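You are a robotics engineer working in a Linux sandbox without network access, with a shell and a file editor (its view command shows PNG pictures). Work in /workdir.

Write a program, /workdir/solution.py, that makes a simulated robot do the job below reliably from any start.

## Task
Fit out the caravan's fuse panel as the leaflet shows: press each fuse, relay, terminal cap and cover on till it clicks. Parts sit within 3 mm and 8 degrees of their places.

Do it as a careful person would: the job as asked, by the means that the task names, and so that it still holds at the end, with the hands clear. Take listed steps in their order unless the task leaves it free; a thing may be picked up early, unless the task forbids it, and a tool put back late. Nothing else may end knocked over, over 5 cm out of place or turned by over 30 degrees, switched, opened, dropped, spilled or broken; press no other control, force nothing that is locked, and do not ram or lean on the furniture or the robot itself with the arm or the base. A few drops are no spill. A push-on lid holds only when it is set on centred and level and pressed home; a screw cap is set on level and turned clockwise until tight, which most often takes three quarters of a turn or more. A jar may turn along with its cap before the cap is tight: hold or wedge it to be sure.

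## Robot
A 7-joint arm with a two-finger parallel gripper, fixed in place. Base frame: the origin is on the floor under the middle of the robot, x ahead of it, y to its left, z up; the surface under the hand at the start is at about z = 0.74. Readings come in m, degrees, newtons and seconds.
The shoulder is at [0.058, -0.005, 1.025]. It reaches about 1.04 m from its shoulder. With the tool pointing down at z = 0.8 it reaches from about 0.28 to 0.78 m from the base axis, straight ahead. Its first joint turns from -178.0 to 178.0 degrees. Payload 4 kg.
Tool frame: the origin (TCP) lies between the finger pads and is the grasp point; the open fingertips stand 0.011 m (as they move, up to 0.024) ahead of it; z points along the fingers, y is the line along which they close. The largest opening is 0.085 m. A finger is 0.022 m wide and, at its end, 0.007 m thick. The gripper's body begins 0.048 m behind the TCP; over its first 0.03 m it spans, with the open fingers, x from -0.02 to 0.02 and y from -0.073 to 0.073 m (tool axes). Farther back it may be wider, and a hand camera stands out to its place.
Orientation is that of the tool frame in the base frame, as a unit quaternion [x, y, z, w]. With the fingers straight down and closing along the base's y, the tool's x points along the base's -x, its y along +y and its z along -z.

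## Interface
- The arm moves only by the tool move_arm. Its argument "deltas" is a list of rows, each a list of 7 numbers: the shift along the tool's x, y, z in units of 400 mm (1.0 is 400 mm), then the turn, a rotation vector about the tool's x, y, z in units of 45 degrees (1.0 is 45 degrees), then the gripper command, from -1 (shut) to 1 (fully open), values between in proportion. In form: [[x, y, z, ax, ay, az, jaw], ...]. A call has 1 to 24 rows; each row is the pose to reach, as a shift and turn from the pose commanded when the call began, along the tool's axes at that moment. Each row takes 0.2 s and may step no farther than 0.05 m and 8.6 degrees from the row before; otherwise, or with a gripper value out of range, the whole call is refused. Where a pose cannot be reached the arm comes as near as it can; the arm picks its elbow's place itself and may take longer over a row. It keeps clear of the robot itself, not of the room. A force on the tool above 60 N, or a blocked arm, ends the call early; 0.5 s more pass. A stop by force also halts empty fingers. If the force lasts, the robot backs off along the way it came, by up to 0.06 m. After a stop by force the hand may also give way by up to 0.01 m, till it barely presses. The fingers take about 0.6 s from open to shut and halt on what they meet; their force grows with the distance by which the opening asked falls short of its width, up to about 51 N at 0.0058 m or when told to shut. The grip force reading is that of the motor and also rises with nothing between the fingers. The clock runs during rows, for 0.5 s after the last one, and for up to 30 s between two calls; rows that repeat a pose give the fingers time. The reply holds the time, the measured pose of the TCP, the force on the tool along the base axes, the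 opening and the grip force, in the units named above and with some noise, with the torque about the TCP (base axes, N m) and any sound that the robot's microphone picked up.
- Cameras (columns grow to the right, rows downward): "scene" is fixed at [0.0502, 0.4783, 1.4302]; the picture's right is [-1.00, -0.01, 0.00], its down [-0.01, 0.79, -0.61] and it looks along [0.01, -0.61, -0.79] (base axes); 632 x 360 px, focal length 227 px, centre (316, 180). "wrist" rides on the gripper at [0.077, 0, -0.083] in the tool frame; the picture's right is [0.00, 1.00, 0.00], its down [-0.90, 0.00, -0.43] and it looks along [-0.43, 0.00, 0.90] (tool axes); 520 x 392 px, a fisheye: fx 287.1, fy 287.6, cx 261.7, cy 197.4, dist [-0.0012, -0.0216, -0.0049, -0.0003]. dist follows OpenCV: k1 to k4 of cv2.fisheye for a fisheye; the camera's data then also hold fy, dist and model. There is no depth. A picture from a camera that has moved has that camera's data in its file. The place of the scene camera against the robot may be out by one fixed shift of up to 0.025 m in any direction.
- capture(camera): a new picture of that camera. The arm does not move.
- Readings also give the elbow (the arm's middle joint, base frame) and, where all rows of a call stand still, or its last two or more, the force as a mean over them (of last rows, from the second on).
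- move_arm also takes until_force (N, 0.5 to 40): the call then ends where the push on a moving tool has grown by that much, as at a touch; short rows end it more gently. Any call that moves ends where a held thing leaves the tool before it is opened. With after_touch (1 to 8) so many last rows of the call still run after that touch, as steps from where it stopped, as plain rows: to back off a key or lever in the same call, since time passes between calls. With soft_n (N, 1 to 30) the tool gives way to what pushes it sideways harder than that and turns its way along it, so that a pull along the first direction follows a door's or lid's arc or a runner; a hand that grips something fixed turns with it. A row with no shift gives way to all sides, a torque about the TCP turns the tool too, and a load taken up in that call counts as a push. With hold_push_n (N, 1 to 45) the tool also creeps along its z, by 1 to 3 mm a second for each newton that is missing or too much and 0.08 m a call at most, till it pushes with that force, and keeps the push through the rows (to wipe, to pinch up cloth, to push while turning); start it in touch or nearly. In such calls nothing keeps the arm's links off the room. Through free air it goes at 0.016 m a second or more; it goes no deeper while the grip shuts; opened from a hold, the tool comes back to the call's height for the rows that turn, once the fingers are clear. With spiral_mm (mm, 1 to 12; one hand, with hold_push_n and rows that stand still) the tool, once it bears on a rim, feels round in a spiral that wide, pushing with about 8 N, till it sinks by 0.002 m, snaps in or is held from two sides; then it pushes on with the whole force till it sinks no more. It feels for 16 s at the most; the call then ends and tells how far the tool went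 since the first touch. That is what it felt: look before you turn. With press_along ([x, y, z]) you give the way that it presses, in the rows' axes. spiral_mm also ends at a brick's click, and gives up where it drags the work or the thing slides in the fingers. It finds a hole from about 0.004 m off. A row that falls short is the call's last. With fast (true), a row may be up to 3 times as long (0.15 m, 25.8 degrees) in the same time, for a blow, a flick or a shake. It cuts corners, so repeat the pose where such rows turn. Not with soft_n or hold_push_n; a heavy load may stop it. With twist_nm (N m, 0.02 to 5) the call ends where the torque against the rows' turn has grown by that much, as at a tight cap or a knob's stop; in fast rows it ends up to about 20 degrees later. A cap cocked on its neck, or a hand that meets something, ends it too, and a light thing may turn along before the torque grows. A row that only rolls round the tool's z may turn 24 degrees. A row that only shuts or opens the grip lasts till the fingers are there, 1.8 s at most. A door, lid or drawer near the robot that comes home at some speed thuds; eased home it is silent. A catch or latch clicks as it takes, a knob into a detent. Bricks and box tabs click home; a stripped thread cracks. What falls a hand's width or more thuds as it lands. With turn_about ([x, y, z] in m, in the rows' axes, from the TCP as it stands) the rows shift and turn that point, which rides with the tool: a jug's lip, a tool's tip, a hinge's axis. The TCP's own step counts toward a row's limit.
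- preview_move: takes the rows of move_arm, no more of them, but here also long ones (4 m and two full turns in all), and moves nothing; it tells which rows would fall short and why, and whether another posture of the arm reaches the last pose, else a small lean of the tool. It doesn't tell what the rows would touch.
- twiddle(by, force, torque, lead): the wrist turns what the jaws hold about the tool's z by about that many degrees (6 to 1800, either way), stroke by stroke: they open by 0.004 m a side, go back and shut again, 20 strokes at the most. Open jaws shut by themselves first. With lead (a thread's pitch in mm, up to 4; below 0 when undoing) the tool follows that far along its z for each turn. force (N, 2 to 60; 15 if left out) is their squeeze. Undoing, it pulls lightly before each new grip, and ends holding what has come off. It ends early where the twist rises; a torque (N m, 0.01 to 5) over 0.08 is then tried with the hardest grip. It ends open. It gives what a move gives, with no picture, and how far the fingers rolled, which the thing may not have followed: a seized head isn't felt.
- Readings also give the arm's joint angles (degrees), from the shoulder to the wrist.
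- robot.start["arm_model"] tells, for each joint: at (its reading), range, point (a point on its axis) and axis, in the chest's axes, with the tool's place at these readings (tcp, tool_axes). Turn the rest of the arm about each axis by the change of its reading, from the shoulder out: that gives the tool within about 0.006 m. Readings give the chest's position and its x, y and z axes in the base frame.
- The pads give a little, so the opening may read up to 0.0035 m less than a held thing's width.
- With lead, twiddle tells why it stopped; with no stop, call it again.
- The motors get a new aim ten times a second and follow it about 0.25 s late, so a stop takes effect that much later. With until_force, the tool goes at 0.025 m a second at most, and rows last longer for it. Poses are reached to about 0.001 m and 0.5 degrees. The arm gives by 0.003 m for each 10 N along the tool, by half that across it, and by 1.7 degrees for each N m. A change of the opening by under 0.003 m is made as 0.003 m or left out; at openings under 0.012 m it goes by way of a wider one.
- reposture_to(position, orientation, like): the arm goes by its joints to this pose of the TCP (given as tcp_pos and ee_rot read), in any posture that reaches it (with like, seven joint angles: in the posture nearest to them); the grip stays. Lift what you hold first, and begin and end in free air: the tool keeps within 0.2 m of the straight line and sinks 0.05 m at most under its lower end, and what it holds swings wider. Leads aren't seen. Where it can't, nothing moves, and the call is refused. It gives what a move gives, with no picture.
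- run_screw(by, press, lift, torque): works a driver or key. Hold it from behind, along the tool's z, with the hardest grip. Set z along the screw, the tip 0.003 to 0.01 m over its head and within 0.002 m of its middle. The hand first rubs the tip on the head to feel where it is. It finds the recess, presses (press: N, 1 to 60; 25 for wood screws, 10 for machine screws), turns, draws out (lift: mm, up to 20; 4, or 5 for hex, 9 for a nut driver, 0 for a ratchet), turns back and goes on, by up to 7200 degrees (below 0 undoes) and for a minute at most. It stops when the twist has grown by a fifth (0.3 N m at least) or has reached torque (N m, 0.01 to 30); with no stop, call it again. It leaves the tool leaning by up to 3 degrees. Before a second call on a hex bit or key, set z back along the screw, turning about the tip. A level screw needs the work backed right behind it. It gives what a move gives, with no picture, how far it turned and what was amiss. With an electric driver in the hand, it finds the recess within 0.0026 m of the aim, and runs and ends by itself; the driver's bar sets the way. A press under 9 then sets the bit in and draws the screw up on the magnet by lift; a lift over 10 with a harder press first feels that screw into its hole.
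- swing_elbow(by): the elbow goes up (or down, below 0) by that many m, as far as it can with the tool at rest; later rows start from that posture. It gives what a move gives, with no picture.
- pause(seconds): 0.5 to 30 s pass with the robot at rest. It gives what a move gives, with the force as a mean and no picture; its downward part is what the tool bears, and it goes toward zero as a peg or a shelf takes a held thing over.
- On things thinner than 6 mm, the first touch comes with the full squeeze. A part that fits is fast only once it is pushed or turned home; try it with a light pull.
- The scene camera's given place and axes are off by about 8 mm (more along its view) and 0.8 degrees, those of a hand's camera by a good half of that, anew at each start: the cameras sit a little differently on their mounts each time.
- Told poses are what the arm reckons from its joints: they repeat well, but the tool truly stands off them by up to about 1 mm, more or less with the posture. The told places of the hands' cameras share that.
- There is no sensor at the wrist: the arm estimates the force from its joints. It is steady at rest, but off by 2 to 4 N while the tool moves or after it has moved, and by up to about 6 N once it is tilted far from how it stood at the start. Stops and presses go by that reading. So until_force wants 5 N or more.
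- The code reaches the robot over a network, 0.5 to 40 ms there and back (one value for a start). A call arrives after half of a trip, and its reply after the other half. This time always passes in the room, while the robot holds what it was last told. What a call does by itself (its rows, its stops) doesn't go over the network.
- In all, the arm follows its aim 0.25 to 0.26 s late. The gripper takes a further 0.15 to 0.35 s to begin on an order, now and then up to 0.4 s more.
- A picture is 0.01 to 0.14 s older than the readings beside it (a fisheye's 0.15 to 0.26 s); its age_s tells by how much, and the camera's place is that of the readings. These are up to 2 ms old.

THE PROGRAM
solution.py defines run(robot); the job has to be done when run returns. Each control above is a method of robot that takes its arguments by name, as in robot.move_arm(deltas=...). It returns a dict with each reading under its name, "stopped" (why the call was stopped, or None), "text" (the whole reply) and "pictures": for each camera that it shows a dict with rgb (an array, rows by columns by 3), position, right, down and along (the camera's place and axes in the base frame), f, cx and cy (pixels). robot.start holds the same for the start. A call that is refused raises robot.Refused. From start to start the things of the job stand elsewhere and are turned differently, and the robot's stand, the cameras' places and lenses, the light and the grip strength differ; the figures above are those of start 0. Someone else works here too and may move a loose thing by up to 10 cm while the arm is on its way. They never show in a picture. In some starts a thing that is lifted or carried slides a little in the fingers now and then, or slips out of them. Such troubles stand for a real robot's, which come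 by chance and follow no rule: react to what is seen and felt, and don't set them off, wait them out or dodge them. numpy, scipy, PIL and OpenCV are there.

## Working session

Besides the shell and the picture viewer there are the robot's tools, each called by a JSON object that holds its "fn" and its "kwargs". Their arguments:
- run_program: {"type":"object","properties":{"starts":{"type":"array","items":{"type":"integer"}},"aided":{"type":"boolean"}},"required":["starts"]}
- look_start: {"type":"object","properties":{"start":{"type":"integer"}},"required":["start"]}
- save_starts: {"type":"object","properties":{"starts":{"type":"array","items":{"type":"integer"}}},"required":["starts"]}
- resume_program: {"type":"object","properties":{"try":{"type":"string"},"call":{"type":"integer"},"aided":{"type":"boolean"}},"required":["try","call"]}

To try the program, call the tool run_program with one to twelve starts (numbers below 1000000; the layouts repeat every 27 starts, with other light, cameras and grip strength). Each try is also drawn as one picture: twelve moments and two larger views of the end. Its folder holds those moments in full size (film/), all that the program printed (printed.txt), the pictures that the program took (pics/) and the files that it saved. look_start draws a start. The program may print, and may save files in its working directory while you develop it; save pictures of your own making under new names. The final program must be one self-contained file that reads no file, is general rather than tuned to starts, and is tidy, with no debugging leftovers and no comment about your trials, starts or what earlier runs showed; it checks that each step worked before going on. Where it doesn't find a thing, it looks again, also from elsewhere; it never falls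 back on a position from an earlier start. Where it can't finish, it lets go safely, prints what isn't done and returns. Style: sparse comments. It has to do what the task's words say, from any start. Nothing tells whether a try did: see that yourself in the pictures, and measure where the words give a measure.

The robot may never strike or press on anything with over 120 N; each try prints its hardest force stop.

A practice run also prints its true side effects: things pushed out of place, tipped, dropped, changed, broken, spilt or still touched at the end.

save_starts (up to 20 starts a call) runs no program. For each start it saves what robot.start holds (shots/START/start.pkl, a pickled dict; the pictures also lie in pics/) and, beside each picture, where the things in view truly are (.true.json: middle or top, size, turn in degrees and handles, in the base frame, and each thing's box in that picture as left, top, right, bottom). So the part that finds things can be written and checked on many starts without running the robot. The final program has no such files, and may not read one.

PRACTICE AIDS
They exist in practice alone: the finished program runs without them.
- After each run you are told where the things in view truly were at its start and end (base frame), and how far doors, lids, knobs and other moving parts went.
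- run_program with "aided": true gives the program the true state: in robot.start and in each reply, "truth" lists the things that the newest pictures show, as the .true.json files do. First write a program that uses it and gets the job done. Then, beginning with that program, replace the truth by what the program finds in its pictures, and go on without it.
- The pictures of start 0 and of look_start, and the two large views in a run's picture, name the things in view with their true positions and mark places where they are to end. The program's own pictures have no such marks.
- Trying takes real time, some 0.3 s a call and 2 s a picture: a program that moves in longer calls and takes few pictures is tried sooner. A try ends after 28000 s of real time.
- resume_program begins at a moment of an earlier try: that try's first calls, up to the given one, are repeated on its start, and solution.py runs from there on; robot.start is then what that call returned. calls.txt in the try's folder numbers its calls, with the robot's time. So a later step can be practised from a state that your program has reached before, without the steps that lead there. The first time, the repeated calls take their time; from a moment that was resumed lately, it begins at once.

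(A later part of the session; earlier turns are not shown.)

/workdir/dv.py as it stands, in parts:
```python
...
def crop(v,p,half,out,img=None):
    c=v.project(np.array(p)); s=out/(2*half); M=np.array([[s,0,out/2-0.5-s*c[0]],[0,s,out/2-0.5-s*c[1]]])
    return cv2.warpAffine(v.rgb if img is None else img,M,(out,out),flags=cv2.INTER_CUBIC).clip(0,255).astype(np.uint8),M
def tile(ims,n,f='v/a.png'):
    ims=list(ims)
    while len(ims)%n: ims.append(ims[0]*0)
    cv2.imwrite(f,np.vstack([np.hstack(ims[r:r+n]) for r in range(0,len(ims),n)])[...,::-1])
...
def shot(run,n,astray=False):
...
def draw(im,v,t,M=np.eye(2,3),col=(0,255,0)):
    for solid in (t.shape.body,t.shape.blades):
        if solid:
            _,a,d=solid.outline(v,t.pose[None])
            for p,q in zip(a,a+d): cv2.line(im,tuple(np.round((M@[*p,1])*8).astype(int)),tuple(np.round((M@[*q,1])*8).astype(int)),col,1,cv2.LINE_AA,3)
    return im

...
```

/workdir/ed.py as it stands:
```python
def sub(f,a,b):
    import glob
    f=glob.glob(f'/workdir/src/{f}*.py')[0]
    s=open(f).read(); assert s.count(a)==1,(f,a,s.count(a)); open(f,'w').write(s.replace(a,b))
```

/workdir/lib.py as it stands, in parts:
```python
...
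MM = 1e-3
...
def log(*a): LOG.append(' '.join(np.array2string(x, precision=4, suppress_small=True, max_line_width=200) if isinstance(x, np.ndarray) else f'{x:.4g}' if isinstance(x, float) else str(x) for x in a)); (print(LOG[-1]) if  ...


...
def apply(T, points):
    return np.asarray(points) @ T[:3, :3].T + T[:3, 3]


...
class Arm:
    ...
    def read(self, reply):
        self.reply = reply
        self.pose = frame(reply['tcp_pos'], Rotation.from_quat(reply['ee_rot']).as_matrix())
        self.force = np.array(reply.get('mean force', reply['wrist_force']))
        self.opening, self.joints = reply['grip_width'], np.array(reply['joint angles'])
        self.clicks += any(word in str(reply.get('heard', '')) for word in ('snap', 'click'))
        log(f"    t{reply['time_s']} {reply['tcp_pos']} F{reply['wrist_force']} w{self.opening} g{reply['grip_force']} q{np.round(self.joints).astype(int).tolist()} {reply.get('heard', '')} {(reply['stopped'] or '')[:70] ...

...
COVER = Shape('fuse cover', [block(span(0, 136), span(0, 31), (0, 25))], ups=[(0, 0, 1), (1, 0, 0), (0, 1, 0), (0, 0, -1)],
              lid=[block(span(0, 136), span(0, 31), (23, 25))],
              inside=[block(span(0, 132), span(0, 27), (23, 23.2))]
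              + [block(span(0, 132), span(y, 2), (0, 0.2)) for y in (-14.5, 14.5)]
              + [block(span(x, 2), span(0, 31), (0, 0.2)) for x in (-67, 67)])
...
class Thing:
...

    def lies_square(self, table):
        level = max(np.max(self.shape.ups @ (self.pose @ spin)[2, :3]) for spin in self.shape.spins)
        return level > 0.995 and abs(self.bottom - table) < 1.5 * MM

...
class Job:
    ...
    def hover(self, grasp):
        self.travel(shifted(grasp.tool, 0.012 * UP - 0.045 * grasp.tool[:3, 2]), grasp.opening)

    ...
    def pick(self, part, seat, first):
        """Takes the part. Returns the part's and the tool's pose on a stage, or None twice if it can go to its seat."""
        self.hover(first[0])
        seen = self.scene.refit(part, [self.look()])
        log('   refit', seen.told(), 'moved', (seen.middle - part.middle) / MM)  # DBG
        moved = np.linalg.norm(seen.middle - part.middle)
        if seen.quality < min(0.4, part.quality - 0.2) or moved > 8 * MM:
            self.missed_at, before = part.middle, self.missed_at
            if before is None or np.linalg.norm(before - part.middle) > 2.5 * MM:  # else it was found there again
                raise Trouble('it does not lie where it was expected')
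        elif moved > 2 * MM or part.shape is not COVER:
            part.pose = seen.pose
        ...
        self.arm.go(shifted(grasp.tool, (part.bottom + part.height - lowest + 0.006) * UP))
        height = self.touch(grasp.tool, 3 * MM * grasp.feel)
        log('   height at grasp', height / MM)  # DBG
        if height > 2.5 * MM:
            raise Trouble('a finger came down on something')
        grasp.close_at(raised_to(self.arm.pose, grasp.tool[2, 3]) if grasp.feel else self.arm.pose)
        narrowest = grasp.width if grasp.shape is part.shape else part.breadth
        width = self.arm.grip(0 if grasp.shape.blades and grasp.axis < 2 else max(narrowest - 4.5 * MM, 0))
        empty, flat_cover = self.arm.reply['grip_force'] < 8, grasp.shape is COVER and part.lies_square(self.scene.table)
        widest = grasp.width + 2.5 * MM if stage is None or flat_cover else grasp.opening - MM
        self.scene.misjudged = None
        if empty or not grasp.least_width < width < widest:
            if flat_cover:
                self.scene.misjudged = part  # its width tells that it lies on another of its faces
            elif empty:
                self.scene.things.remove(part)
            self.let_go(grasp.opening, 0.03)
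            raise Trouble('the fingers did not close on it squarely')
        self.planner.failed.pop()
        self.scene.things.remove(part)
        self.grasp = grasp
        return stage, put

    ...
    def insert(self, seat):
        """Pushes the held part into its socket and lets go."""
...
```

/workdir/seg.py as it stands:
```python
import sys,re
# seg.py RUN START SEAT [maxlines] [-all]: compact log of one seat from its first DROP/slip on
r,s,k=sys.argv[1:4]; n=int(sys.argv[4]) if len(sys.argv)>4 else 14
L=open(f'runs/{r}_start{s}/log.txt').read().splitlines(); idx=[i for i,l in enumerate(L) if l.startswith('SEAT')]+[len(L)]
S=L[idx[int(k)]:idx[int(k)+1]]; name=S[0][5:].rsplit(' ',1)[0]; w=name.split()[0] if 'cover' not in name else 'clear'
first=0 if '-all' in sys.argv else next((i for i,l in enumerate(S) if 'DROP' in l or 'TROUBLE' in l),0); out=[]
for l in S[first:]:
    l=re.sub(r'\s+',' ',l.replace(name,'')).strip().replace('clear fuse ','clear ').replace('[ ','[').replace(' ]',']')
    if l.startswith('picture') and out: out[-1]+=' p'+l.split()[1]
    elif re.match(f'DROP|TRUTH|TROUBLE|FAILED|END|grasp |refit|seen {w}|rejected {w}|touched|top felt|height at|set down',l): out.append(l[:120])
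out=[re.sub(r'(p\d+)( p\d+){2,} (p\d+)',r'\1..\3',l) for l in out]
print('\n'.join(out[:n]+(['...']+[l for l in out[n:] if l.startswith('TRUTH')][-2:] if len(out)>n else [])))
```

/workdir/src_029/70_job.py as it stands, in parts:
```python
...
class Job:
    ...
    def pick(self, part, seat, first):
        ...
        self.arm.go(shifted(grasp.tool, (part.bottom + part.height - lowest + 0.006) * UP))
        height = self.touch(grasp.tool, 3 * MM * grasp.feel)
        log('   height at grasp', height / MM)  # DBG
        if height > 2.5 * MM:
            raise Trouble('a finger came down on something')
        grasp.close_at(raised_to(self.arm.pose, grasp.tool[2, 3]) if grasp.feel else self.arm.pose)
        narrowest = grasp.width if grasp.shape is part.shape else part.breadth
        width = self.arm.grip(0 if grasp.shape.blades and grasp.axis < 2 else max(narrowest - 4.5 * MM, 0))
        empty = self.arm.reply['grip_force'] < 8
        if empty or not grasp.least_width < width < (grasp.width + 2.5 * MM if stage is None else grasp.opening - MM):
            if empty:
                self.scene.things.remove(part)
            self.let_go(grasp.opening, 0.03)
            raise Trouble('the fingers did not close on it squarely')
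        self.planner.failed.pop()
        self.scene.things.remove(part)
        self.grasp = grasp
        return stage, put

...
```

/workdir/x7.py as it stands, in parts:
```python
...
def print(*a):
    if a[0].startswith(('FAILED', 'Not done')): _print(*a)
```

```bash
cd /workdir && python3 seg.py 031 100 15 90 -all | cut -c1-150; awk 'NR>1391 && NR<1440' runs/031_start100/log.txt | cut -c1-140
```

```text
seen clear cover at [0.8164 0.3149 0.7525] yaw 117.2 up [0. 0. 1.] q 0.97 n 34680 p98
refit clear cover at [0.8161 0.3157 0.7525] yaw 117.3 up [0. 0. 1.] q 0.97 n 10982 moved [-0.3042 0.7436 0.]
grasp fuse cover to stage cost 3.9 axis 1 lean 20 roll -85 [0.8104 0.3118 0.7705] 0.041 True
height at grasp -0.8418
TROUBLE the fingers did not close on it squarely p99 p100
seen clear cover at [0.8175 0.3166 0.7555] yaw 116.8 up [0. 1. 0.] q 0.93 n 30063 p101
refit clear cover at [0.8184 0.3141 0.7555] yaw 116.9 up [0. 1. 0.] q 0.87 n 10424 moved [0.9295 -2.5556 0.]
grasp fuse cover to stage cost 9.7 axis 2 lean 32 roll 89 [0.8075 0.3198 0.7751] 0.035 False
height at grasp 20.26
TROUBLE a finger came down on something p102 p103
seen clear cover at [0.8176 0.3151 0.7555] yaw 117.9 up [0. 1. 0.] q 0.92 n 30013 p104
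refit clear cover at [0.819 0.3146 0.7555] yaw 117.1 up [0. 1. 0.] q 0.82 n 9475 moved [1.3731 -0.4796 0.]
grasp fuse cover to stage cost 10.8 axis 2 lean 32 roll 89 [0.8009 0.3313 0.7751] 0.035 False
height at grasp 0.4617
TROUBLE the fingers did not close on it squarely p105 p106
seen clear cover at [0.8182 0.316 0.7525] yaw 117.0 up [0. 0. 1.] q 0.97 n 34390 p107
refit clear cover at [0.8183 0.3165 0.7525] yaw 117.1 up [0. 0. 1.] q 0.98 n 11207 moved [0.1602 0.4693 0.]
grasp fuse cover to stage cost 4.7 axis 1 lean 20 roll 94 [0.8122 0.313 0.7705] 0.041 True
height at grasp -0.6418
TROUBLE the fingers did not close on it squarely p108 p109
seen clear cover at [0.8201 0.3175 0.7555] yaw -62.8 up [0. 1. 0.] q 0.93 n 30293 p110
refit clear cover at [0.8208 0.3153 0.7555] yaw -62.8 up [0. 1. 0.] q 0.86 n 12713 moved [0.7904 -2.1404 0.]
grasp fuse cover to stage cost 10.9 axis 2 lean 32 roll 90 [0.8162 0.3108 0.7721] 0.035 True
height at grasp 23.96
TROUBLE a finger came down on something p111 p112
seen clear cover at [0.8209 0.3173 0.7555] yaw 117.1 up [0. 1. 0.] q 0.93 n 30566 p113
refit clear cover at [0.8213 0.3154 0.7555] yaw 117.2 up [0. 1. 0.] q 0.85 n 10650 moved [0.3991 -1.9338 0.]
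grasp fuse cover to stage cost 12.0 axis 2 lean 32 roll 89 [0.8099 0.3231 0.7751] 0.035 False
height at grasp 19.36
TROUBLE a finger came down on something p114 p115
seen clear cover at [0.8189 0.3176 0.7555] yaw -62.3 up [0. 1. 0.] q 0.91 n 29999 p116
refit clear cover at [0.8216 0.3153 0.7555] yaw -62.8 up [0. 1. 0.] q 0.83 n 9212 moved [2.7405 -2.2741 0.]
grasp fuse cover to stage cost 12.9 axis 2 lean 32 roll 90 [0.817 0.3108 0.7721] 0.035 True
height at grasp 23.76
TROUBLE a finger came down on something p117 p118
seen clear cover at [0.8213 0.3184 0.7555] yaw -63.2 up [0. 1. 0.] q 0.93 n 30218 p119
refit clear cover at [0.8225 0.3157 0.7555] yaw -63.2 up [0. 1. 0.] q 0.85 n 8869 moved [1.1438 -2.7565 0.]
grasp fuse cover to stage cost 14.2 axis 2 lean 32 roll 88 [0.8039 0.3344 0.7781] 0.035 False
height at grasp 0.2617
TROUBLE the fingers did not close on it squarely p120 p121
seen clear cover at [0.8217 0.3181 0.7525] yaw 116.1 up [0. 0. 1.] q 0.97 n 34585 p122
refit clear cover at [0.821 0.3185 0.7525] yaw 116.2 up [0. 0. 1.] q 0.98 n 11294 moved [-0.7217 0.472 0.]
grasp fuse cover to stage cost 5.8 axis 1 lean 23 roll -89 [0.8104 0.3247 0.7722] 0.041 True
height at grasp -0.4066
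TROUBLE the fingers did not close on it squarely p123 p124
seen clear cover at [0.8231 0.3191 0.7555] yaw -65.8 up [0. 1. 0.] q 0.93 n 30330 p125
refit clear cover at [0.822 0.3218 0.7555] yaw -65.0 up [0. 1. 0.] q 0.81 n 10115 moved [-1.1114 2.7666 0.]
grasp fuse cover to stage cost 8.3 axis 2 lean 20 roll 92 [0.8127 0.3241 0.7759] 0.035 False
height at grasp 0.1196
TROUBLE the fingers did not close on it squarely p126 p127
seen clear cover at [0.8229 0.3185 0.7525] yaw 115.1 up [0. 0. 1.] q 0.97 n 34320 p128
refit clear cover at [0.8225 0.3191 0.7525] yaw 115.1 up [0. 0. 1.] q 0.97 n 9498 moved [-0.3708 0.5474 0.]
grasp fuse cover to stage cost 6.0 axis 1 lean 20 roll -87 [0.8219 0.3048 0.7705] 0.041 True
height at grasp -0.6418
TROUBLE the fingers did not close on it squarely p129 p130
seen clear cover at [0.8243 0.3202 0.7555] yaw -64.8 up [0. 1. 0.] q 0.93 n 30288 p131
refit clear cover at [0.8244 0.3194 0.7555] yaw -64.8 up [0. 1. 0.] q 0.87 n 12927 moved [0.1423 -0.8486 0.]
grasp fuse cover to stage cost 9.2 axis 2 lean 20 roll 93 [0.8234 0.3066 0.7729] 0.035 False
height at grasp -0.6804
TROUBLE the fingers did not close on it squarely p132 p133
seen clear cover at [0.8245 0.3188 0.7525] yaw 115.4 up [0. 0. 1.] q 0.97 n 34493 p134
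refit clear cover at [0.8241 0.3194 0.7525] yaw 115.4 up [0. 0. 1.] q 0.96 n 12091 moved [-0.4251 0.53 0.]
grasp fuse cover to stage cost 7.6 axis 1 lean 23 roll -86 [0.8136 0.3248 0.7722] 0.041 True
height at grasp -0.7066
TROUBLE the fingers did not close on it squarely p135 p136
seen clear cover at [0.8268 0.3212 0.7555] yaw -63.0 up [0. 1. 0.] q 0.93 n 30083 p137
refit clear cover at [0.8264 0.3208 0.7555] yaw -63.0 up [0. 1. 0.] q 0.85 n 10983 moved [-0.4488 -0.4202 0.]
grasp fuse cover to stage cost 7.8 axis 2 lean 20 roll -85 [0.8207 0.3147 0.7789] 0.035 False
height at grasp -0.2804
TROUBLE the fingers did not close on it squarely p138 p139
seen clear cover at [0.8327 0.3232 0.7525] yaw 116.9 up [0. 0. 1.] q 0.95 n 34670 p140
refit clear cover at [0.8332 0.3228 0.7525] yaw 116.9 up [0. 0. 1.] q 0.96 n 10670 moved [0.4418 -0.379 0.]
grasp fuse cover to stage cost 10.4 axis 1 lean 23 roll 92 [0.825 0.318 0.7782] 0.041 False
height at grasp -0.1066
set down at height 4.503 p141
refit clear cover at [0.4154 0.0047 0.7525] yaw 89.8 up [0. 0. 1.] q 0.98 n 11443 moved [-4.6675 0.5941 0.]
grasp fuse cover direct cost 0.6 axis 1 lean 0 roll -91 [0.4154 0.0047 0.7726] 0.041 False
height at grasp -0.08462 p142
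touched -6 over the mouth [-0.4 0.3 1.2]
END height 0 clicks 1
    t841.4 [0.5201, -0.1586, 0.8444] F[0.2, 2.8, 0.1] w0.0 g37.8 q[4, 40, 38, 96, -30, 54, -45]  
    t845.0 [0.7944, 0.2675, 0.8467] F[0.6, 2.2, 1.6] w0.0848 g0.0 q[23, 62, 10, 43, -13, 56, 8]  
    t846.0 [0.7938, 0.2675, 0.7948] F[2.4, 2.4, 1.0] w0.0848 g0.0 q[23, 66, 10, 46, -13, 50, 9]  
   picture 96
    t847.2 [0.7671, 0.3315, 0.7953] F[0.3, 0.9, 0.3] w0.0848 g0.0 q[29, 65, 11, 46, -12, 50, 2]  
   picture 97
   seen clear fuse cover at [0.8164 0.3149 0.7525] yaw 117.2 up [0. 0. 1.] q 0.97 n 34680
    t852.0 [0.797, 0.3046, 0.8248] F[0.3, 3.0, -0.8] w0.0412 g0.1 q[28, 67, 24, 38, -28, 59, -74]  
   picture 98
   refit clear fuse cover at [0.8161 0.3157 0.7525] yaw 117.3 up [0. 0. 1.] q 0.97 n 10982 moved [-0.3042  0.7436  0.    ]
  grasp fuse cover to stage cost 3.9 axis 1 lean 20 roll -85 [0.8104 0.3118 0.7705] 0.041 True
    t853.7 [0.8112, 0.3122, 0.8047] F[2.1, 1.6, 0.7] w0.0412 g0.1 q[27, 72, 24, 30, -28, 60, -76]  
    t854.4 [0.8102, 0.3126, 0.8016] F[0.8, 0.6, -0.4] w0.0412 g0.2 q[27, 72, 24, 31, -28, 60, -76]  
    t856.7 [0.8109, 0.3121, 0.7697] F[-0.2, 1.8, 3.7] w0.0416 g0.3 q[27, 74, 24, 32, -28, 57, -75]  
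   height at grasp -0.8418
    t858.6 [0.8112, 0.3123, 0.7723] F[-0.4, 0.5, 5.3] w0.0344 g46.1 q[27, 74, 24, 32, -29, 57, -75]  
    t859.3 [0.8111, 0.3123, 0.7726] F[0.3, 1.5, 1.0] w0.0344 g45.1 q[27, 74, 24, 32, -28, 57, -75]  
    t860.7 [0.8111, 0.3123, 0.7726] F[1.1, 0.8, 0.0] w0.0409 g0.1 q[27, 74, 24, 32, -28, 57, -75]  
    t861.8 [0.8114, 0.3118, 0.8027] F[1.2, 2.5, -0.3] w0.0409 g0.1 q[27, 72, 24, 30, -28, 60, -76]  
  TROUBLE cover of the back row the fingers did not close on it squarely
    t862.8 [0.8115, 0.3113, 0.8277] F[1.5, 1.4, -1.5] w0.0409 g0.1 q[27, 71, 24, 29, -27, 63, -77]  
    t865.9 [0.7943, 0.267, 0.7954] F[2.2, 2.3, 0.9] w0.0851 g0.0 q[23, 65, 11, 46, -14, 49, 10]  
   picture 99
    t867.3 [0.7672, 0.3325, 0.7957] F[0.9, 1.9, 0.0] w0.0851 g0.0 q[30, 65, 12, 46, -13, 49, 3]  
   picture 100
   seen clear fuse cover at [0.8175 0.3166 0.7555] yaw 116.8 up [0. 1. 0.] q 0.93 n 30063
    t870.3 [0.7674, 0.3329, 0.8101] F[3.4, 3.0, -0.4] w0.0851 g0.1 q[30, 64, 12, 46, -13, 51, 3]  
    t873.4 [0.7861, 0.3336, 0.8261] F[2.2, 3.0, -0.2] w0.0353 g0.1 q[38, 72, 13, 29, 17, 64, 72]  
    t874.1 [0.7859, 0.3333, 0.8258] F[2.2, 4.0, 0.5] w0.0353 g0.0 q[38, 72, 13, 29, 17, 64, 72]  
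   picture 101
   refit clear fuse cover at [0.8184 0.3141 0.7555] yaw 116.9 up [0. 1. 0.] q 0.87 n 10424 moved [ 0.9295 -2.5556  0.    ]
  grasp fuse cover to stage cost 9.7 axis 2 lean 32 roll 89 [0.8075 0.3198 0.7751] 0.035 False
    t876.3 [0.8066, 0.3218, 0.8108] F[1.1, 2.9, 1.9] w0.0353 g0.7 q[35, 76, 12, 22, 16, 66, 74]  
    t877.0 [0.8068, 0.3201, 0.8094] F[0.7, 4.2, -0.1] w0.0353 g0.1 q[35, 76, 12, 23, 17, 66, 74]  
    t878.8 [0.8077, 0.3204, 0.7954] F[-0.7, 2.3, 1.6] w0.0353 g0.4 q[35, 78, 12, 22, 17, 65, 73]  stopped in row 6: the force on the tool ch
    ended early: ints allow a turn about the tool's z of: [260.0, -100.0] 
   height at grasp 20.26
  TROUBLE cover of the back row a finger came down on something
    t879.9 [0.8074, 0.3204, 0.82] F[0.6, 3.4, -0.5] w0.0353 g0.1 q[35, 76, 12, 22, 17, 67, 74]  
    t880.7 [0.8072, 0.32, 0.8266] F[0.6, 2.3, -0.2] w0.0353 g0.1 q[35, 76, 12, 22, 17, 68, 75]  
    t883.8 [0.7674, 0.3342, 0.8105] F[1.0, 1.5, -0.3] w0.0851 g0.1 q[29, 64, 10, 46, -10, 50, 1]  
    t884.5 [0.7684, 0.3341, 0.7965] F[0.6, 1.8, 1.4] w0.0851 g0.0 q[29, 65, 10, 46, -10, 49, 1]  
   picture 102
    t886.0 [0.7944, 0.2689, 0.7954] F[0.4, 2.6, 1.7] w0.0851 g0.1 q[22, 65, 8, 46, -10, 49, 8]  
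   picture 103
   seen clear fuse cover at [0.8176 0.3151 0.7555] yaw 117.9 up [0. 1. 0.] q 0.92 n 30013
    t888.9 [0.7947, 0.2691, 0.8105] F[0.3, 1.3, 0.8] w0.0851 g0.1 q[22, 64, 8, 45, -10, 50, 7]  
    t892.0 [0.779, 0.3415, 0.8251] F[1.4, 3.0, -0.3] w0.0356 g0.1 q[38, 72, 9, 31, 21, 64, 70]  
```

```bash
cd /workdir && cat > /tmp/p3.py <<'EOF'
import sys; sys.path.insert(0,'/workdir')
from ed import sub
sub('70', """        empty, flat_cover = self.arm.reply['grip_force'] < 8, grasp.shape is COVER and part.lies_square(self.scene.table)
        widest = grasp.width + 2.5 * MM if stage is None or flat_cover else grasp.opening - MM
        self.scene.misjudged = None
        if empty or not grasp.least_width < width < widest:
            if flat_cover:
                self.scene.misjudged = part  # its width tells that it lies on another of its faces
            elif empty:
                self.scene.things.remove(part)
""", """        empty = self.arm.reply['grip_force'] < 8
        if grasp.shape is COVER and part.lies_square(self.scene.table) and (empty or width > part.across(grasp.tool) + 3 * MM):
            self.scene.misjudged = part  # it lies on another of its faces
        elif empty:
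            self.scene.things.remove(part)
        widest = grasp.width + 2.5 * MM if stage is None else grasp.opening - MM
        if empty or self.scene.misjudged or not grasp.least_width < width < widest:
""")
sub('70', """        self.hover(first[0])
        seen =""", """        self.scene.misjudged = None
        self.hover(first[0])
        seen =""")
sub('50', """    def lies_square(self, table):""", """    def across(self, tool):
        \"\"\"The thing's width along the line on which the fingers close.\"\"\"
        return np.ptp(apply(self.pose, self.shape.points) @ tool[:3, 1])

    def lies_square(self, table):""")
EOF
python3 /tmp/p3.py; python3 seg.py 031 91 8 60 -all | cut -c1-150; python3 seg.py 031 96 16 40 -all | cut -c1-150
```

```text
rejected yellow [([0.407, 0.076, 0.746], np.float64(0.39))]
rejected yellow [([0.407, 0.076, 0.746], np.float64(0.39))] p64
refit yellow fuse at [0.4056 0.0756 0.7492] yaw 93.9 up [0. 0. -1.] q 0.34 n 332 moved [-1.3213 -0.0319 0.]
grasp fuse to stage cost 3.9 axis 0 lean 25 roll -8 [0.4129 0.0761 0.7667] 0.016 True
height at grasp 0.146
set down at height 0.2469 p65
refit yellow fuse at [0.3936 0.0369 0.7495] yaw -84.3 up [0. 1. 0.] q 0.37 n 345 moved [-0.9826 18.2445 0.]
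TROUBLE it does not lie where it was expected p66 p67
rejected yellow [([0.393, 0.038, 0.746], np.float64(0.4))]
rejected yellow [([0.393, 0.038, 0.746], np.float64(0.4))] p68
refit yellow fuse at [0.3934 0.0399 0.7492] yaw 4.3 up [0. 0. -1.] q 0.07 n 330 moved [0.238 1.655 0.]
TROUBLE it does not lie where it was expected p69 p70
rejected yellow [([0.393, 0.038, 0.746], np.float64(0.26))]
rejected yellow [([0.393, 0.038, 0.746], np.float64(0.26))] p71
refit yellow fuse at [0.3932 0.0398 0.7492] yaw 3.9 up [0. 0. -1.] q 0.12 n 325 moved [0.0007 1.5215 0.]
grasp fuse to stage cost 3.8 axis 0 lean 25 roll -92 [0.3937 0.0325 0.7667] 0.016 True
height at grasp 0.04605
set down at height -0.0531 p72
refit yellow fuse at [0.3932 0.036 0.7495] yaw -85.9 up [0. 1. 0.] q 0.45 n 346 moved [-1.3062 17.2799 0.]
TROUBLE it does not lie where it was expected p73 p74
rejected yellow [([0.393, 0.038, 0.746], np.float64(0.42))]
rejected yellow [([0.393, 0.038, 0.746], np.float64(0.42))] p75
refit yellow fuse at [0.3932 0.0397 0.7492] yaw 4.3 up [0. 0. -1.] q 0.02 n 328 moved [0.4811 1.9965 0.]
TROUBLE it does not lie where it was expected p76 p77
rejected yellow [([0.393, 0.037, 0.746], np.float64(0.33))]
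rejected yellow [([0.393, 0.037, 0.746], np.float64(0.33))] p78
refit yellow fuse at [0.3932 0.0387 0.7492] yaw 2.7 up [0. 0. -1.] q 0.17 n 330 moved [0.2142 1.3287 0.]
grasp fuse to stage cost 3.8 axis 0 lean 25 roll -93 [0.3936 0.0315 0.7667] 0.016 True
height at grasp 0.146
set down at height -0.1531 p79
refit yellow fuse at [0.3938 0.0383 0.7495] yaw -86.6 up [0. 1. 0.] q 0.45 n 351 moved [-0.7132 19.5589 0.]
TROUBLE it does not lie where it was expected p80 p81
seen yellow fuse at [0.3937 0.04 0.7492] yaw 5.8 up [0. 0. -1.] q 0.46 n 967 p82
refit yellow fuse at [0.3935 0.0417 0.7492] yaw 4.2 up [0. 0. -1.] q 0.12 n 329 moved [-0.2253 1.7227 0.]
TROUBLE it does not lie where it was expected p83 p84
rejected yellow [([0.393, 0.04, 0.746], np.float64(0.13))]
rejected yellow [([0.393, 0.04, 0.746], np.float64(0.13))]
rejected yellow [([0.393, 0.04, 0.746], np.float64(0.13))]
rejected yellow [([0.393, 0.04, 0.746], np.float64(0.13))] p85
refit yellow fuse at [0.3935 0.0414 0.7492] yaw 2.9 up [0. 0. -1.] q 0.25 n 330 moved [0.1697 1.6736 0.]
grasp fuse to stage cost 3.8 axis 0 lean 25 roll -93 [0.3939 0.0342 0.7667] 0.016 True
height at grasp -0.05395
set down at height 0.0469 p86
refit yellow fuse at [0.395 0.0382 0.7495] yaw -87.5 up [0. 1. 0.] q 0.54 n 356 moved [0.5349 19.4847 0.]
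TROUBLE it does not lie where it was expected p87 p88
seen yellow fuse at [0.3944 0.0399 0.7492] yaw 2.5 up [0. 0. -1.] q 0.46 n 972 p89
refit yellow fuse at [0.3948 0.0416 0.7492] yaw 0.6 up [0. 0. -1.] q 0.13 n 328 moved [0.3979 1.6436 0.]
TROUBLE it does not lie where it was expected p90 p91
rejected yellow [([0.394, 0.04, 0.746], np.float64(0.17))]
rejected yellow [([0.394, 0.04, 0.746], np.float64(0.17))]
rejected yellow [([0.394, 0.04, 0.746], np.float64(0.17))]
rejected yellow [([0.394, 0.04, 0.746], np.float64(0.17))] p92
refit yellow fuse at [0.3949 0.0417 0.7492] yaw -0.6 up [0. 0. -1.] q 0.21 n 329 moved [0.464 1.6774 0.]
grasp fuse to stage cost 3.8 axis 0 lean 25 roll -96 [0.3948 0.0344 0.7667] 0.016 True
height at grasp 0.146
set down at height 0.0469 p93
refit yellow fuse at [0.393 0.0339 0.7495] yaw -83.7 up [0. 1. 0.] q 0.70 n 342 moved [-1.65 15.2053 0.]
TROUBLE it does not lie where it was expected p94 p95
rejected yellow [([0.392, 0.037, 0.746], np.float64(0.39))]
rejected yellow [([0.392, 0.037, 0.746], np.float64(0.39))] p96
...
seen clear cover at [0.8181 0.4014 0.7525] yaw 147.2 up [0. 0. 1.] q 0.95 n 27958 p153
refit clear cover at [0.8173 0.4026 0.7525] yaw 147.1 up [0. 0. 1.] q 0.92 n 10233 moved [-0.7533 1.178 0.]
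grasp fuse cover to stage cost 5.8 axis 1 lean 31 roll -65 [0.8035 0.402 0.7728] 0.041 True
height at grasp -1.83
TROUBLE the part slipped out of the fingers p154 p155
seen clear cover at [0.8723 0.4741 0.7525] yaw 147.6 up [0. 0. -1.] q 0.85 n 14426 p156 p157
seen clear cover at [0.8723 0.4752 0.7525] yaw 147.4 up [0. 0. 1.] q 0.80 n 19461
TROUBLE the fingers have no room beside it p158 p159
seen clear cover at [0.8724 0.475 0.7525] yaw 147.5 up [0. 0. 1.] q 0.80 n 19565
TROUBLE the fingers have no room beside it p160 p161
seen clear cover at [0.8723 0.475 0.7525] yaw 147.5 up [0. 0. 1.] q 0.80 n 19682
TROUBLE the fingers have no room beside it p162 p163
seen clear cover at [0.8728 0.4751 0.7525] yaw 147.6 up [0. 0. 1.] q 0.78 n 19358
TROUBLE the fingers have no room beside it p164 p165
seen clear cover at [0.8722 0.4751 0.7525] yaw 147.4 up [0. 0. 1.] q 0.80 n 19337
TROUBLE the fingers have no room beside it p166 p167
seen clear cover at [0.8721 0.4751 0.7525] yaw 147.5 up [0. 0. 1.] q 0.79 n 19522
```

```bash
cd /workdir && cat e22.py; cat > e35.py <<'EOF'
from dv import *
# crops around a point: e35.py RUN x y z half shots...
r=sys.argv[1]; p=np.array([float(x) for x in sys.argv[2:5]]); half=int(sys.argv[5]); paint=sys.argv[6]; ims=[]
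for n in sys.argv[7:]:
    v,S=shot(r,int(n)); im,M=crop(v,p,half,240); raw=im.copy()
    for t in S.things:
        if np.linalg.norm(t.middle-p)<0.03: draw(im,v,t,M)
    m=np.dstack([v.paints[paint]*255,v.paints['metal']*255,v.paints['table']*120]).astype(np.float32)
    cv2.putText(raw,n,(4,16),0,0.6,(0,255,0),2); ims+=[raw,im,crop(v,p,half,240,m)[0]]
tile(ims,6)
EOF
python3 e35.py 031_start91 0.3935 0.038 0.746 32 yellow 65 66 67 68 72 75 96 97; awk '/SEAT cover of the front/{f=1} f' runs/031_start96/log.txt | sed -n '8,24p' | cut -c1-170
```

```text
# e22.py RUN_startS:shots(a,b):x,y,z:paint[:shape] -> fit and overlay
from dv import *
ims=[]
for a in sys.argv[1:]:
    run,ns,p,paint,*rest=a.split(':'); p=np.array([float(x) for x in p.split(',')]); shape=SH[rest[0]] if rest else FUSE
    VS=[shot(run,int(n)) for n in ns.split(',')]; S=VS[0][1]; V=[v for v,_ in VS]
    S.things=[t for t in S.things if t.fitted or t.paint!=paint or np.linalg.norm((t.middle-p)[:2])>0.03]
    t=S.fit(shape,paint,V,p); print(a,t.told(),'score',round(t.score))
    for v in V:
        im,M=crop(v,t.middle,40,230); draw(im,v,t,M)
        m=np.dstack([v.paints[paint]*255,S.unknown(v,paint,on_panel=True)*120+(1-v.clear)*60,v.paints['table']*120]).astype(np.float32)
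        ims+=[im,crop(v,t.middle,40,230,m)[0]]
tile(ims,8 if len(ims)>8 else 4)
   seen clear fuse cover at [0.8181 0.4014 0.7525] yaw 147.2 up [0. 0. 1.] q 0.95 n 27958
    t1282.3 [0.7858, 0.4829, 0.83] F[-0.7, -3.5, -2.1] w0.0853 g0.1 q[41, 73, 28, 30, -28, 48, -79]  
    t1283.5 [0.7802, 0.3999, 0.8248] F[0.7, -0.6, -0.6] w0.0415 g0.0 q[44, 68, 32, 44, -19, 45, -65]  
    t1284.4 [0.7804, 0.3999, 0.8229] F[0.2, -0.5, -0.2] w0.0415 g0.1 q[44, 68, 32, 44, -19, 45, -65]  
   picture 153
   refit clear fuse cover at [0.8173 0.4026 0.7525] yaw 147.1 up [0. 0. 1.] q 0.92 n 10233 moved [-0.7533  1.178   0.    ]
  grasp fuse cover to stage cost 5.8 axis 1 lean 31 roll -65 [0.8035 0.402  0.7728] 0.041 True
    t1286.1 [0.8028, 0.4026, 0.8039] F[0.3, -0.2, -0.9] w0.0415 g0.2 q[42, 73, 32, 35, -19, 48, -66]  
    t1288.4 [0.8038, 0.4025, 0.771] F[-0.1, -1.1, 0.9] w0.0415 g0.1 q[42, 76, 32, 35, -19, 45, -67]  
   height at grasp -1.83
    t1290.2 [0.8049, 0.4029, 0.7759] F[0.6, -1.8, 2.7] w0.0333 g31.7 q[42, 76, 32, 35, -19, 46, -67]  
    t1291.4 [0.8035, 0.4015, 0.8543] F[-0.4, -1.4, -2.6] w0.0253 g0.2 q[41, 70, 32, 31, -18, 54, -66]  
  TROUBLE cover of the front row the part slipped out of the fingers
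    t1291.7 [0.8036, 0.4021, 0.8557] F[-1.4, -2.6, -4.1] w0.0255 g0.2 q[41, 70, 32, 32, -18, 54, -66]  stopped in row 1: the held thing left the tool; the commanded pose 
    ended early:  joints allow a turn about the tool's z of: [110.0, -260.0] 
    missed by [-9.3  8.  20.7] [ 0.   0.2 -0.2]
    t1293.3 [0.8188, 0.4203, 0.819] F[-0.1, -1.6, -0.5] w0.0848 g0.1 q[35, 72, 24, 33, -28, 46, -72]  
```

View /workdir/v/a.png

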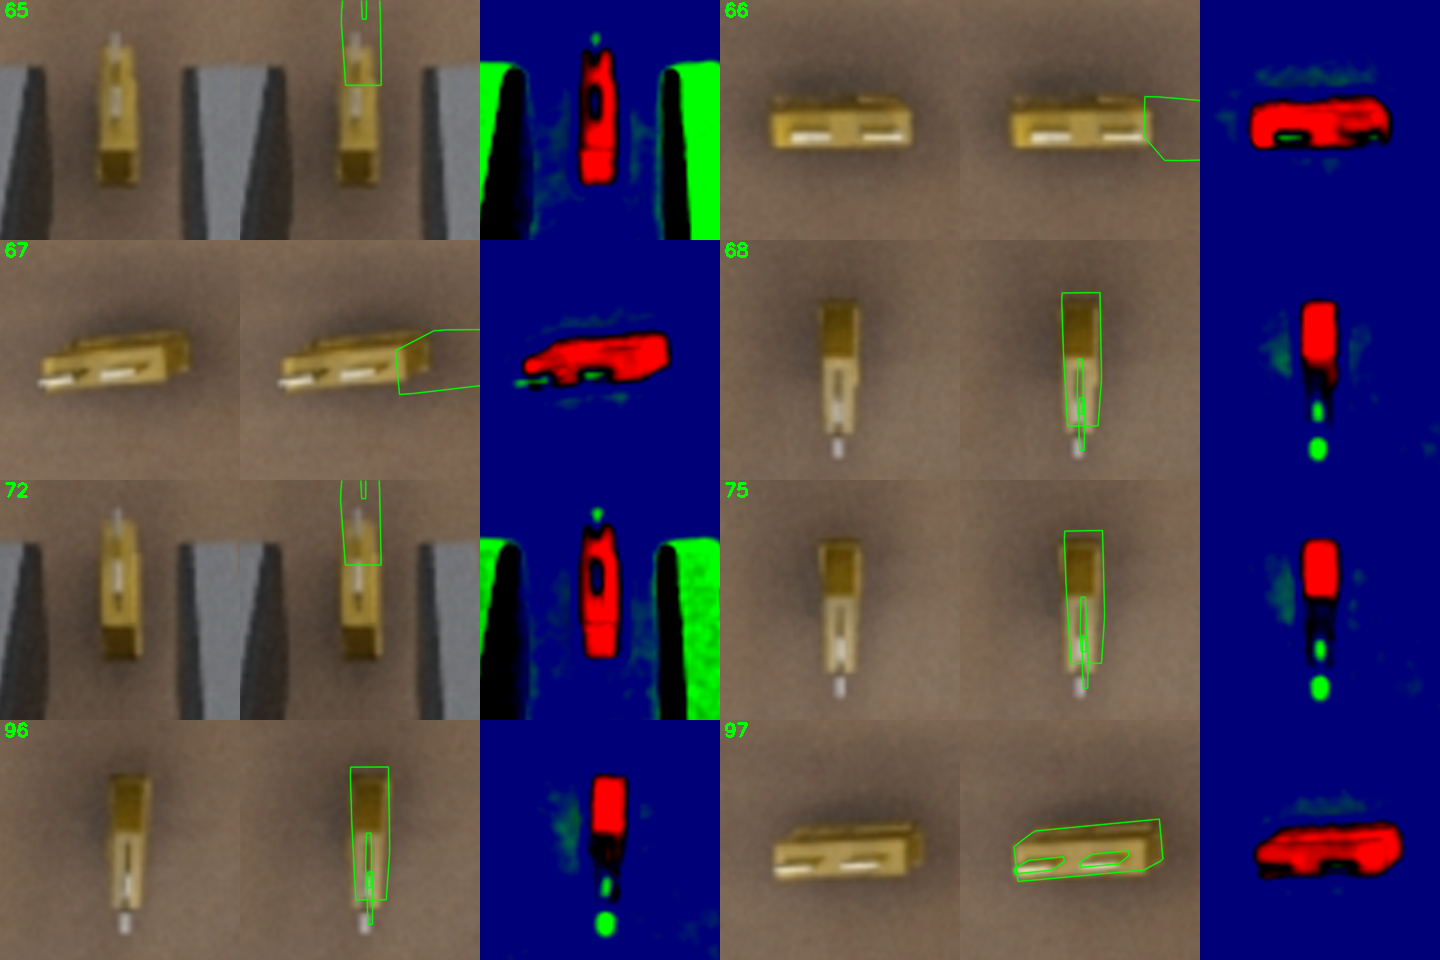

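```bash
cd /workdir && python3 seg.py 031 91 8 90 -all | cut -c1-150 | tail -n +58 | head -20; python3 - <<'EOF'
import re,glob
for f in sorted(glob.glob('/workdir/runs/0[23]*_start*/log.txt')):
    L=[re.sub(r'\s+',' ',l).replace('[ ','[').replace(' ]',']') for l in open(f) if re.match(r'\s*(refit|grasp|set down|TROUBLE|touched|END|seen)',l)]
    for i,l in enumerate(L[:-3]):
        if l.startswith(' refit') and ' fuse at' in l and 'cover' not in l and 'up [0. 0. -1.]' in l and 'grasp fuse to stage' in L[i+1] and 'set down' in L[i+2]:
            m=re.search(r'up (\[.*?\]) q (\S+).*moved (\[.*\])',L[i+3])
            print(f.split('/')[3],re.search(r'axis.*roll \S+',L[i+1]).group(0),L[i+2][20:26],m.groups() if m else L[i+3][:80])
EOF
```

```text
TROUBLE it does not lie where it was expected p94 p95
rejected yellow [([0.392, 0.037, 0.746], np.float64(0.39))]
rejected yellow [([0.392, 0.037, 0.746], np.float64(0.39))] p96
refit yellow fuse at [0.3922 0.0386 0.7492] yaw 6.1 up [0. 0. -1.] q 0.02 n 328 moved [0.2349 1.9353 0.]
TROUBLE it does not lie where it was expected p97 p98
rejected yellow [([0.392, 0.036, 0.746], np.float64(0.18))]
rejected yellow [([0.392, 0.036, 0.746], np.float64(0.18))] p99
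refit yellow fuse at [0.3922 0.0379 0.7492] yaw -175.7 up [0. 0. -1.] q 0.27 n 329 moved [0.2803 1.6149 0.]
grasp fuse to stage cost 3.8 axis 0 lean 25 roll -91 [0.3927 0.0307 0.7667] 0.016 True
height at grasp 0.246
set down at height -0.1531 p100
refit yellow fuse at [0.3944 0.0176 0.7495] yaw -83.7 up [0. 1. 0.] q 0.53 n 322 moved [-0.2205 -1.1347 0.]
grasp fuse direct cost 3.6 axis 0 lean 65 roll -90 [0.392 0.0394 0.7602] 0.016 True
height at grasp 0.2694 p101
touched 0.8573 over the mouth [-0. 0.3 7.4]
top felt 2.5
END height 0.5 clicks 1
025_start1 axis 0 lean 25 roll -1 -0.053 ('[0. 1. 0.]', '0.62', '[1.0112 2.3176 0.]')
025_start20 axis 0 lean 25 roll 0 -0.153 ('[0. 1. 0.]', '0.70', '[-0.3499 19.5277 0.]')
027_start22 axis 0 lean 0 roll -27 -0.733 ('[0. 0. -1.]', '0.34', '[1.3614 0.9214 0.]')
027_start22 axis 0 lean 25 roll -77 0.1469 ('[0. 1. 0.]', '0.61', '[-1.2205 1.2983 0.]')
027_start39 axis 0 lean 25 roll -83 -0.153 ('[0. 1. 0.]', '0.65', '[-8.6745 17.9215 0.]')
027_start39 axis 0 lean 25 roll -90 -0.053 ('[0. 1. 0.]', '0.74', '[-9.0367 15.6179 0.]')
030_start1 axis 0 lean 25 roll 8 -0.053 ('[0. 1. 0.]', '0.79', '[-4.7886 -18.0405 0.]')
030_start1 axis 0 lean 25 roll 104 -0.153 ('[0. 1. 0.]', '0.82', '[-4.1153 -18.4631 0.]')
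030_start1 axis 0 lean 25 roll -2 0.1469 ('[0. 1. 0.]', '0.70', '[-0.7276 -20.588 0.]')
030_start1 axis 0 lean 25 roll 123 0.1469 ('[0. 1. 0.]', '0.82', '[-4.4712 -18.4134 0.]')
030_start1 axis 0 lean 25 roll -3 -0.053 ('[0. 1. 0.]', '0.80', '[-4.3024 -18.0266 0.]')
030_start1 axis 0 lean 25 roll 102 -0.153 ('[0. 1. 0.]', '0.74', '[-3.9019 -18.1225 0.]')
030_start1 axis 0 lean 25 roll 1 -0.253 ('[0. 1. 0.]', '0.70', '[-0.0483 0.2624 0.]')
030_start16 axis 0 lean 25 roll -17 0.3469 ('[0. 1. 0.]', '0.85', '[-10.385 -15.0672 0.]')
030_start16 axis 0 lean 25 roll 91 0.1469 ('[0. 1. 0.]', '0.71', '[0.5249 1.7246 0.]')
030_start16 axis 0 lean 25 roll 12 0.0469 ('[0. 1. 0.]', '0.87', '[-9.8262 -15.0853 0.]')
030_start16 axis 0 lean 65 roll -90 1.645  ('[0. 1. 0.]', '0.90', '[1.0819 0.5837 0.]')
030_start21 axis 0 lean 25 roll -4 0.0469 ('[0. 1. 0.]', '0.79', '[2.3355 19.1337 0.]')
030_start21 axis 0 lean 25 roll 61 -0.153 ('[0. 1. 0.]', '0.76', '[0.0664 -1.0918 0.]')
030_start23 axis 0 lean 25 roll -27 0.0469  seen orange fuse at [0.4871 0.3218 0.7495] yaw 126.9 up [0. 1. 0.] q 0.60 n 846
031_start91 axis 0 lean 25 roll -8 0.2469 ('[0. 1. 0.]', '0.37', '[-0.9826 18.2445 0.]')
031_start91 axis 0 lean 25 roll -92 -0.053 ('[0. 1. 0.]', '0.45', '[-1.3062 17.2799 0.]')
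031_start91 axis 0 lean 25 roll -93 -0.153 ('[0. 1. 0.]', '0.45', '[-0.7132 19.5589 0.]')
031_start91 axis 0 lean 25 roll -93 0.0469 ('[0. 1. 0.]', '0.54', '[0.5349 19.4847 0.]')
031_start91 axis 0 lean 25 roll -96 0.0469 ('[0. 1. 0.]', '0.70', '[-1.65 15.2053 0.]')
031_start91 axis 0 lean 25 roll -91 -0.153 ('[0. 1. 0.]', '0.53', '[-0.2205 -1.1347 0.]')
031_start96 axis 0 lean 25 roll -30 -0.953 ('[0. 1. 0.]', '0.90', '[-3.9339 18.0699 0.]')
031_start96 axis 0 lean 25 roll -104 -0.653 ('[0. 1. 0.]', '0.81', '[-6.2917 15.8379 0.]')
031_start96 axis 0 lean 25 roll -91 -0.853 ('[0. 1. 0.]', '0.71', '[-5.4371 18.7238 0.]')
```

```bash
cd /workdir && python3 - <<'EOF'
import re,glob,collections
C=collections.Counter(); 
for f in sorted(glob.glob('/workdir/runs/0[23]*_start*/log.txt')):
    if f.split('/')[3][:3] not in ('023','026','029','031','027','030','025'): continue
    L=open(f).read().splitlines()
    for i,l in enumerate(L):
        if l.startswith('  grasp ') and 'lump' not in l:
            kind=re.match(r'  grasp (fuse cover|fuse|relay|terminal cap)',l).group(1)
            j=next((j for j in range(i,min(i+14,len(L))) if 'height at grasp' in L[j]),None)
            if j is None or j+1>=len(L) or 'TROUBLE' in L[j+1]: continue
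            m=re.search(r' w([\d.]+) g([\d.]+)',L[j+1]); w,g=float(m.group(1)),float(m.group(2))
            k=next((k for k in range(j,len(L)) if re.search('TROUBLE|set down|touched|DROP',L[k])),None)
            if k is None or 'squarely' in L[k]: continue
            slip='slipped' in L[k]
            key=kind+(' slant' if kind=='fuse cover' and w>0.0315 else '')+(' ax'+re.search(r'axis (\d)',l).group(1) if kind=='fuse' else '')
            C[key,slip]+=1
            if slip and kind=='fuse cover': print(f.split('/')[3],w,g,k-j,[x[4:70] for x in L[j+2:k][:2]])
for k in sorted({k for k,_ in C}): print(k,C[k,True],'of',C[k,True]+C[k,False])
EOF
```

```text
025_start1 0.0333 35.2 6 ['t1838.1 [0.7744, -0.2763, 0.8308] F[-0.4, 0.1, 0.2] w0.0333 g35.1 ', 't1841.4 [0.4091, -0.262, 0.8297] F[0.1, -0.5, 1.8] w0.0269 g1.4 q[']
025_start15 0.0308 28.7 4 ['t2146.6 [0.4767, 0.1278, 0.8343] F[0.4, -1.1, 0.2] w0.0264 g0.1 q[', "ended early: ] joints allow a turn about the tool's z of: [130.0, "]
025_start16 0.0308 24.4 4 ['t1407.2 [0.574, -0.4279, 0.8611] F[-0.7, 1.1, -0.1] w0.0252 g0.1 q', "ended early:  joints allow a turn about the tool's z of: [270.0, -"]
025_start22 0.0314 26.0 6 ['t1817.6 [0.4454, 0.0056, 0.87] F[2.8, -1.2, 0.7] w0.0314 g25.9 q[5', 't1821.1 [0.4159, 0.0576, 0.8599] F[1.3, -1.3, 0.5] w0.0314 g26.5 q']
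025_start40 0.0307 25.4 3 ['t1548.4 [0.4531, 0.1158, 0.8694] F[0.3, 0.9, -0.2] w0.0307 g0.2 q[']
026_start72 0.0308 18.1 4 ['t975.4 [0.4192, 0.0053, 0.8358] F[0.2, 1.4, -1.4] w0.0264 g0.1 q[3', "ended early: ] joints allow a turn about the tool's z of: [150.0, "]
026_start72 0.0308 18.2 4 ['t990.4 [0.4155, 0.0039, 0.8347] F[-0.5, 2.1, -0.8] w0.0308 g18.3 q', 't991.9 [0.5201, 0.0065, 0.8335] F[0.1, 0.9, -1.8] w0.0308 g0.5 q[2']
027_start1 0.0326 34.6 6 ['t1661.4 [0.7694, -0.277, 0.8318] F[-1.0, -0.7, -0.5] w0.0326 g27.1', 't1663.0 [0.6687, -0.2343, 0.8308] F[0.0, -0.7, 0.4] w0.0252 g0.0 q']
027_start39 0.0307 27.8 5 ['t1858.0 [0.4148, 0.0598, 0.7968] F[0.3, 1.4, 1.5] w0.0307 g27.5 q[', 't1859.1 [0.4293, 0.109, 0.7966] F[-0.3, 0.2, 1.3] w0.0264 g0.1 q[4']
029_start80 0.031 33.8 6 ['t874.5 [0.7358, -0.2712, 0.8635] F[-1.0, -1.0, -2.3] w0.031 g34.0 ', 't876.4 [0.5691, -0.3591, 0.8634] F[-0.6, -1.0, -2.0] w0.0263 g0.1 ']
030_start0 0.0307 29.6 6 ['t1540.3 [0.6951, 0.3843, 0.8636] F[0.3, -0.4, 0.7] w0.0307 g29.9 q', 't1543.4 [0.6014, 0.2309, 0.8626] F[0.0, -0.5, 1.4] w0.0264 g0.0 q[']
030_start1 0.0326 34.6 5 ['t1632.3 [0.7699, -0.2759, 0.8321] F[-1.7, 0.5, 0.3] w0.0326 g35.1 ', 't1636.1 [0.3991, -0.2724, 0.8303] F[1.0, -1.3, 1.3] w0.0265 g0.0 q']
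031_start96 0.0333 31.7 3 ['t1291.4 [0.8035, 0.4015, 0.8543] F[-0.4, -1.4, -2.6] w0.0253 g0.2 ']
031_start99 0.0308 22.2 4 ['t1026.7 [0.3739, 0.3522, 0.8341] F[-0.9, -0.8, 0.6] w0.0252 g0.0 q', "ended early: joints allow a turn about the tool's z of: [260.0, -2"]
fuse ax0 2 of 70
fuse ax1 63 of 1874
fuse ax2 6 of 87
fuse cover 10 of 514
fuse cover slant 4 of 34
relay 26 of 585
terminal cap 3 of 236
```

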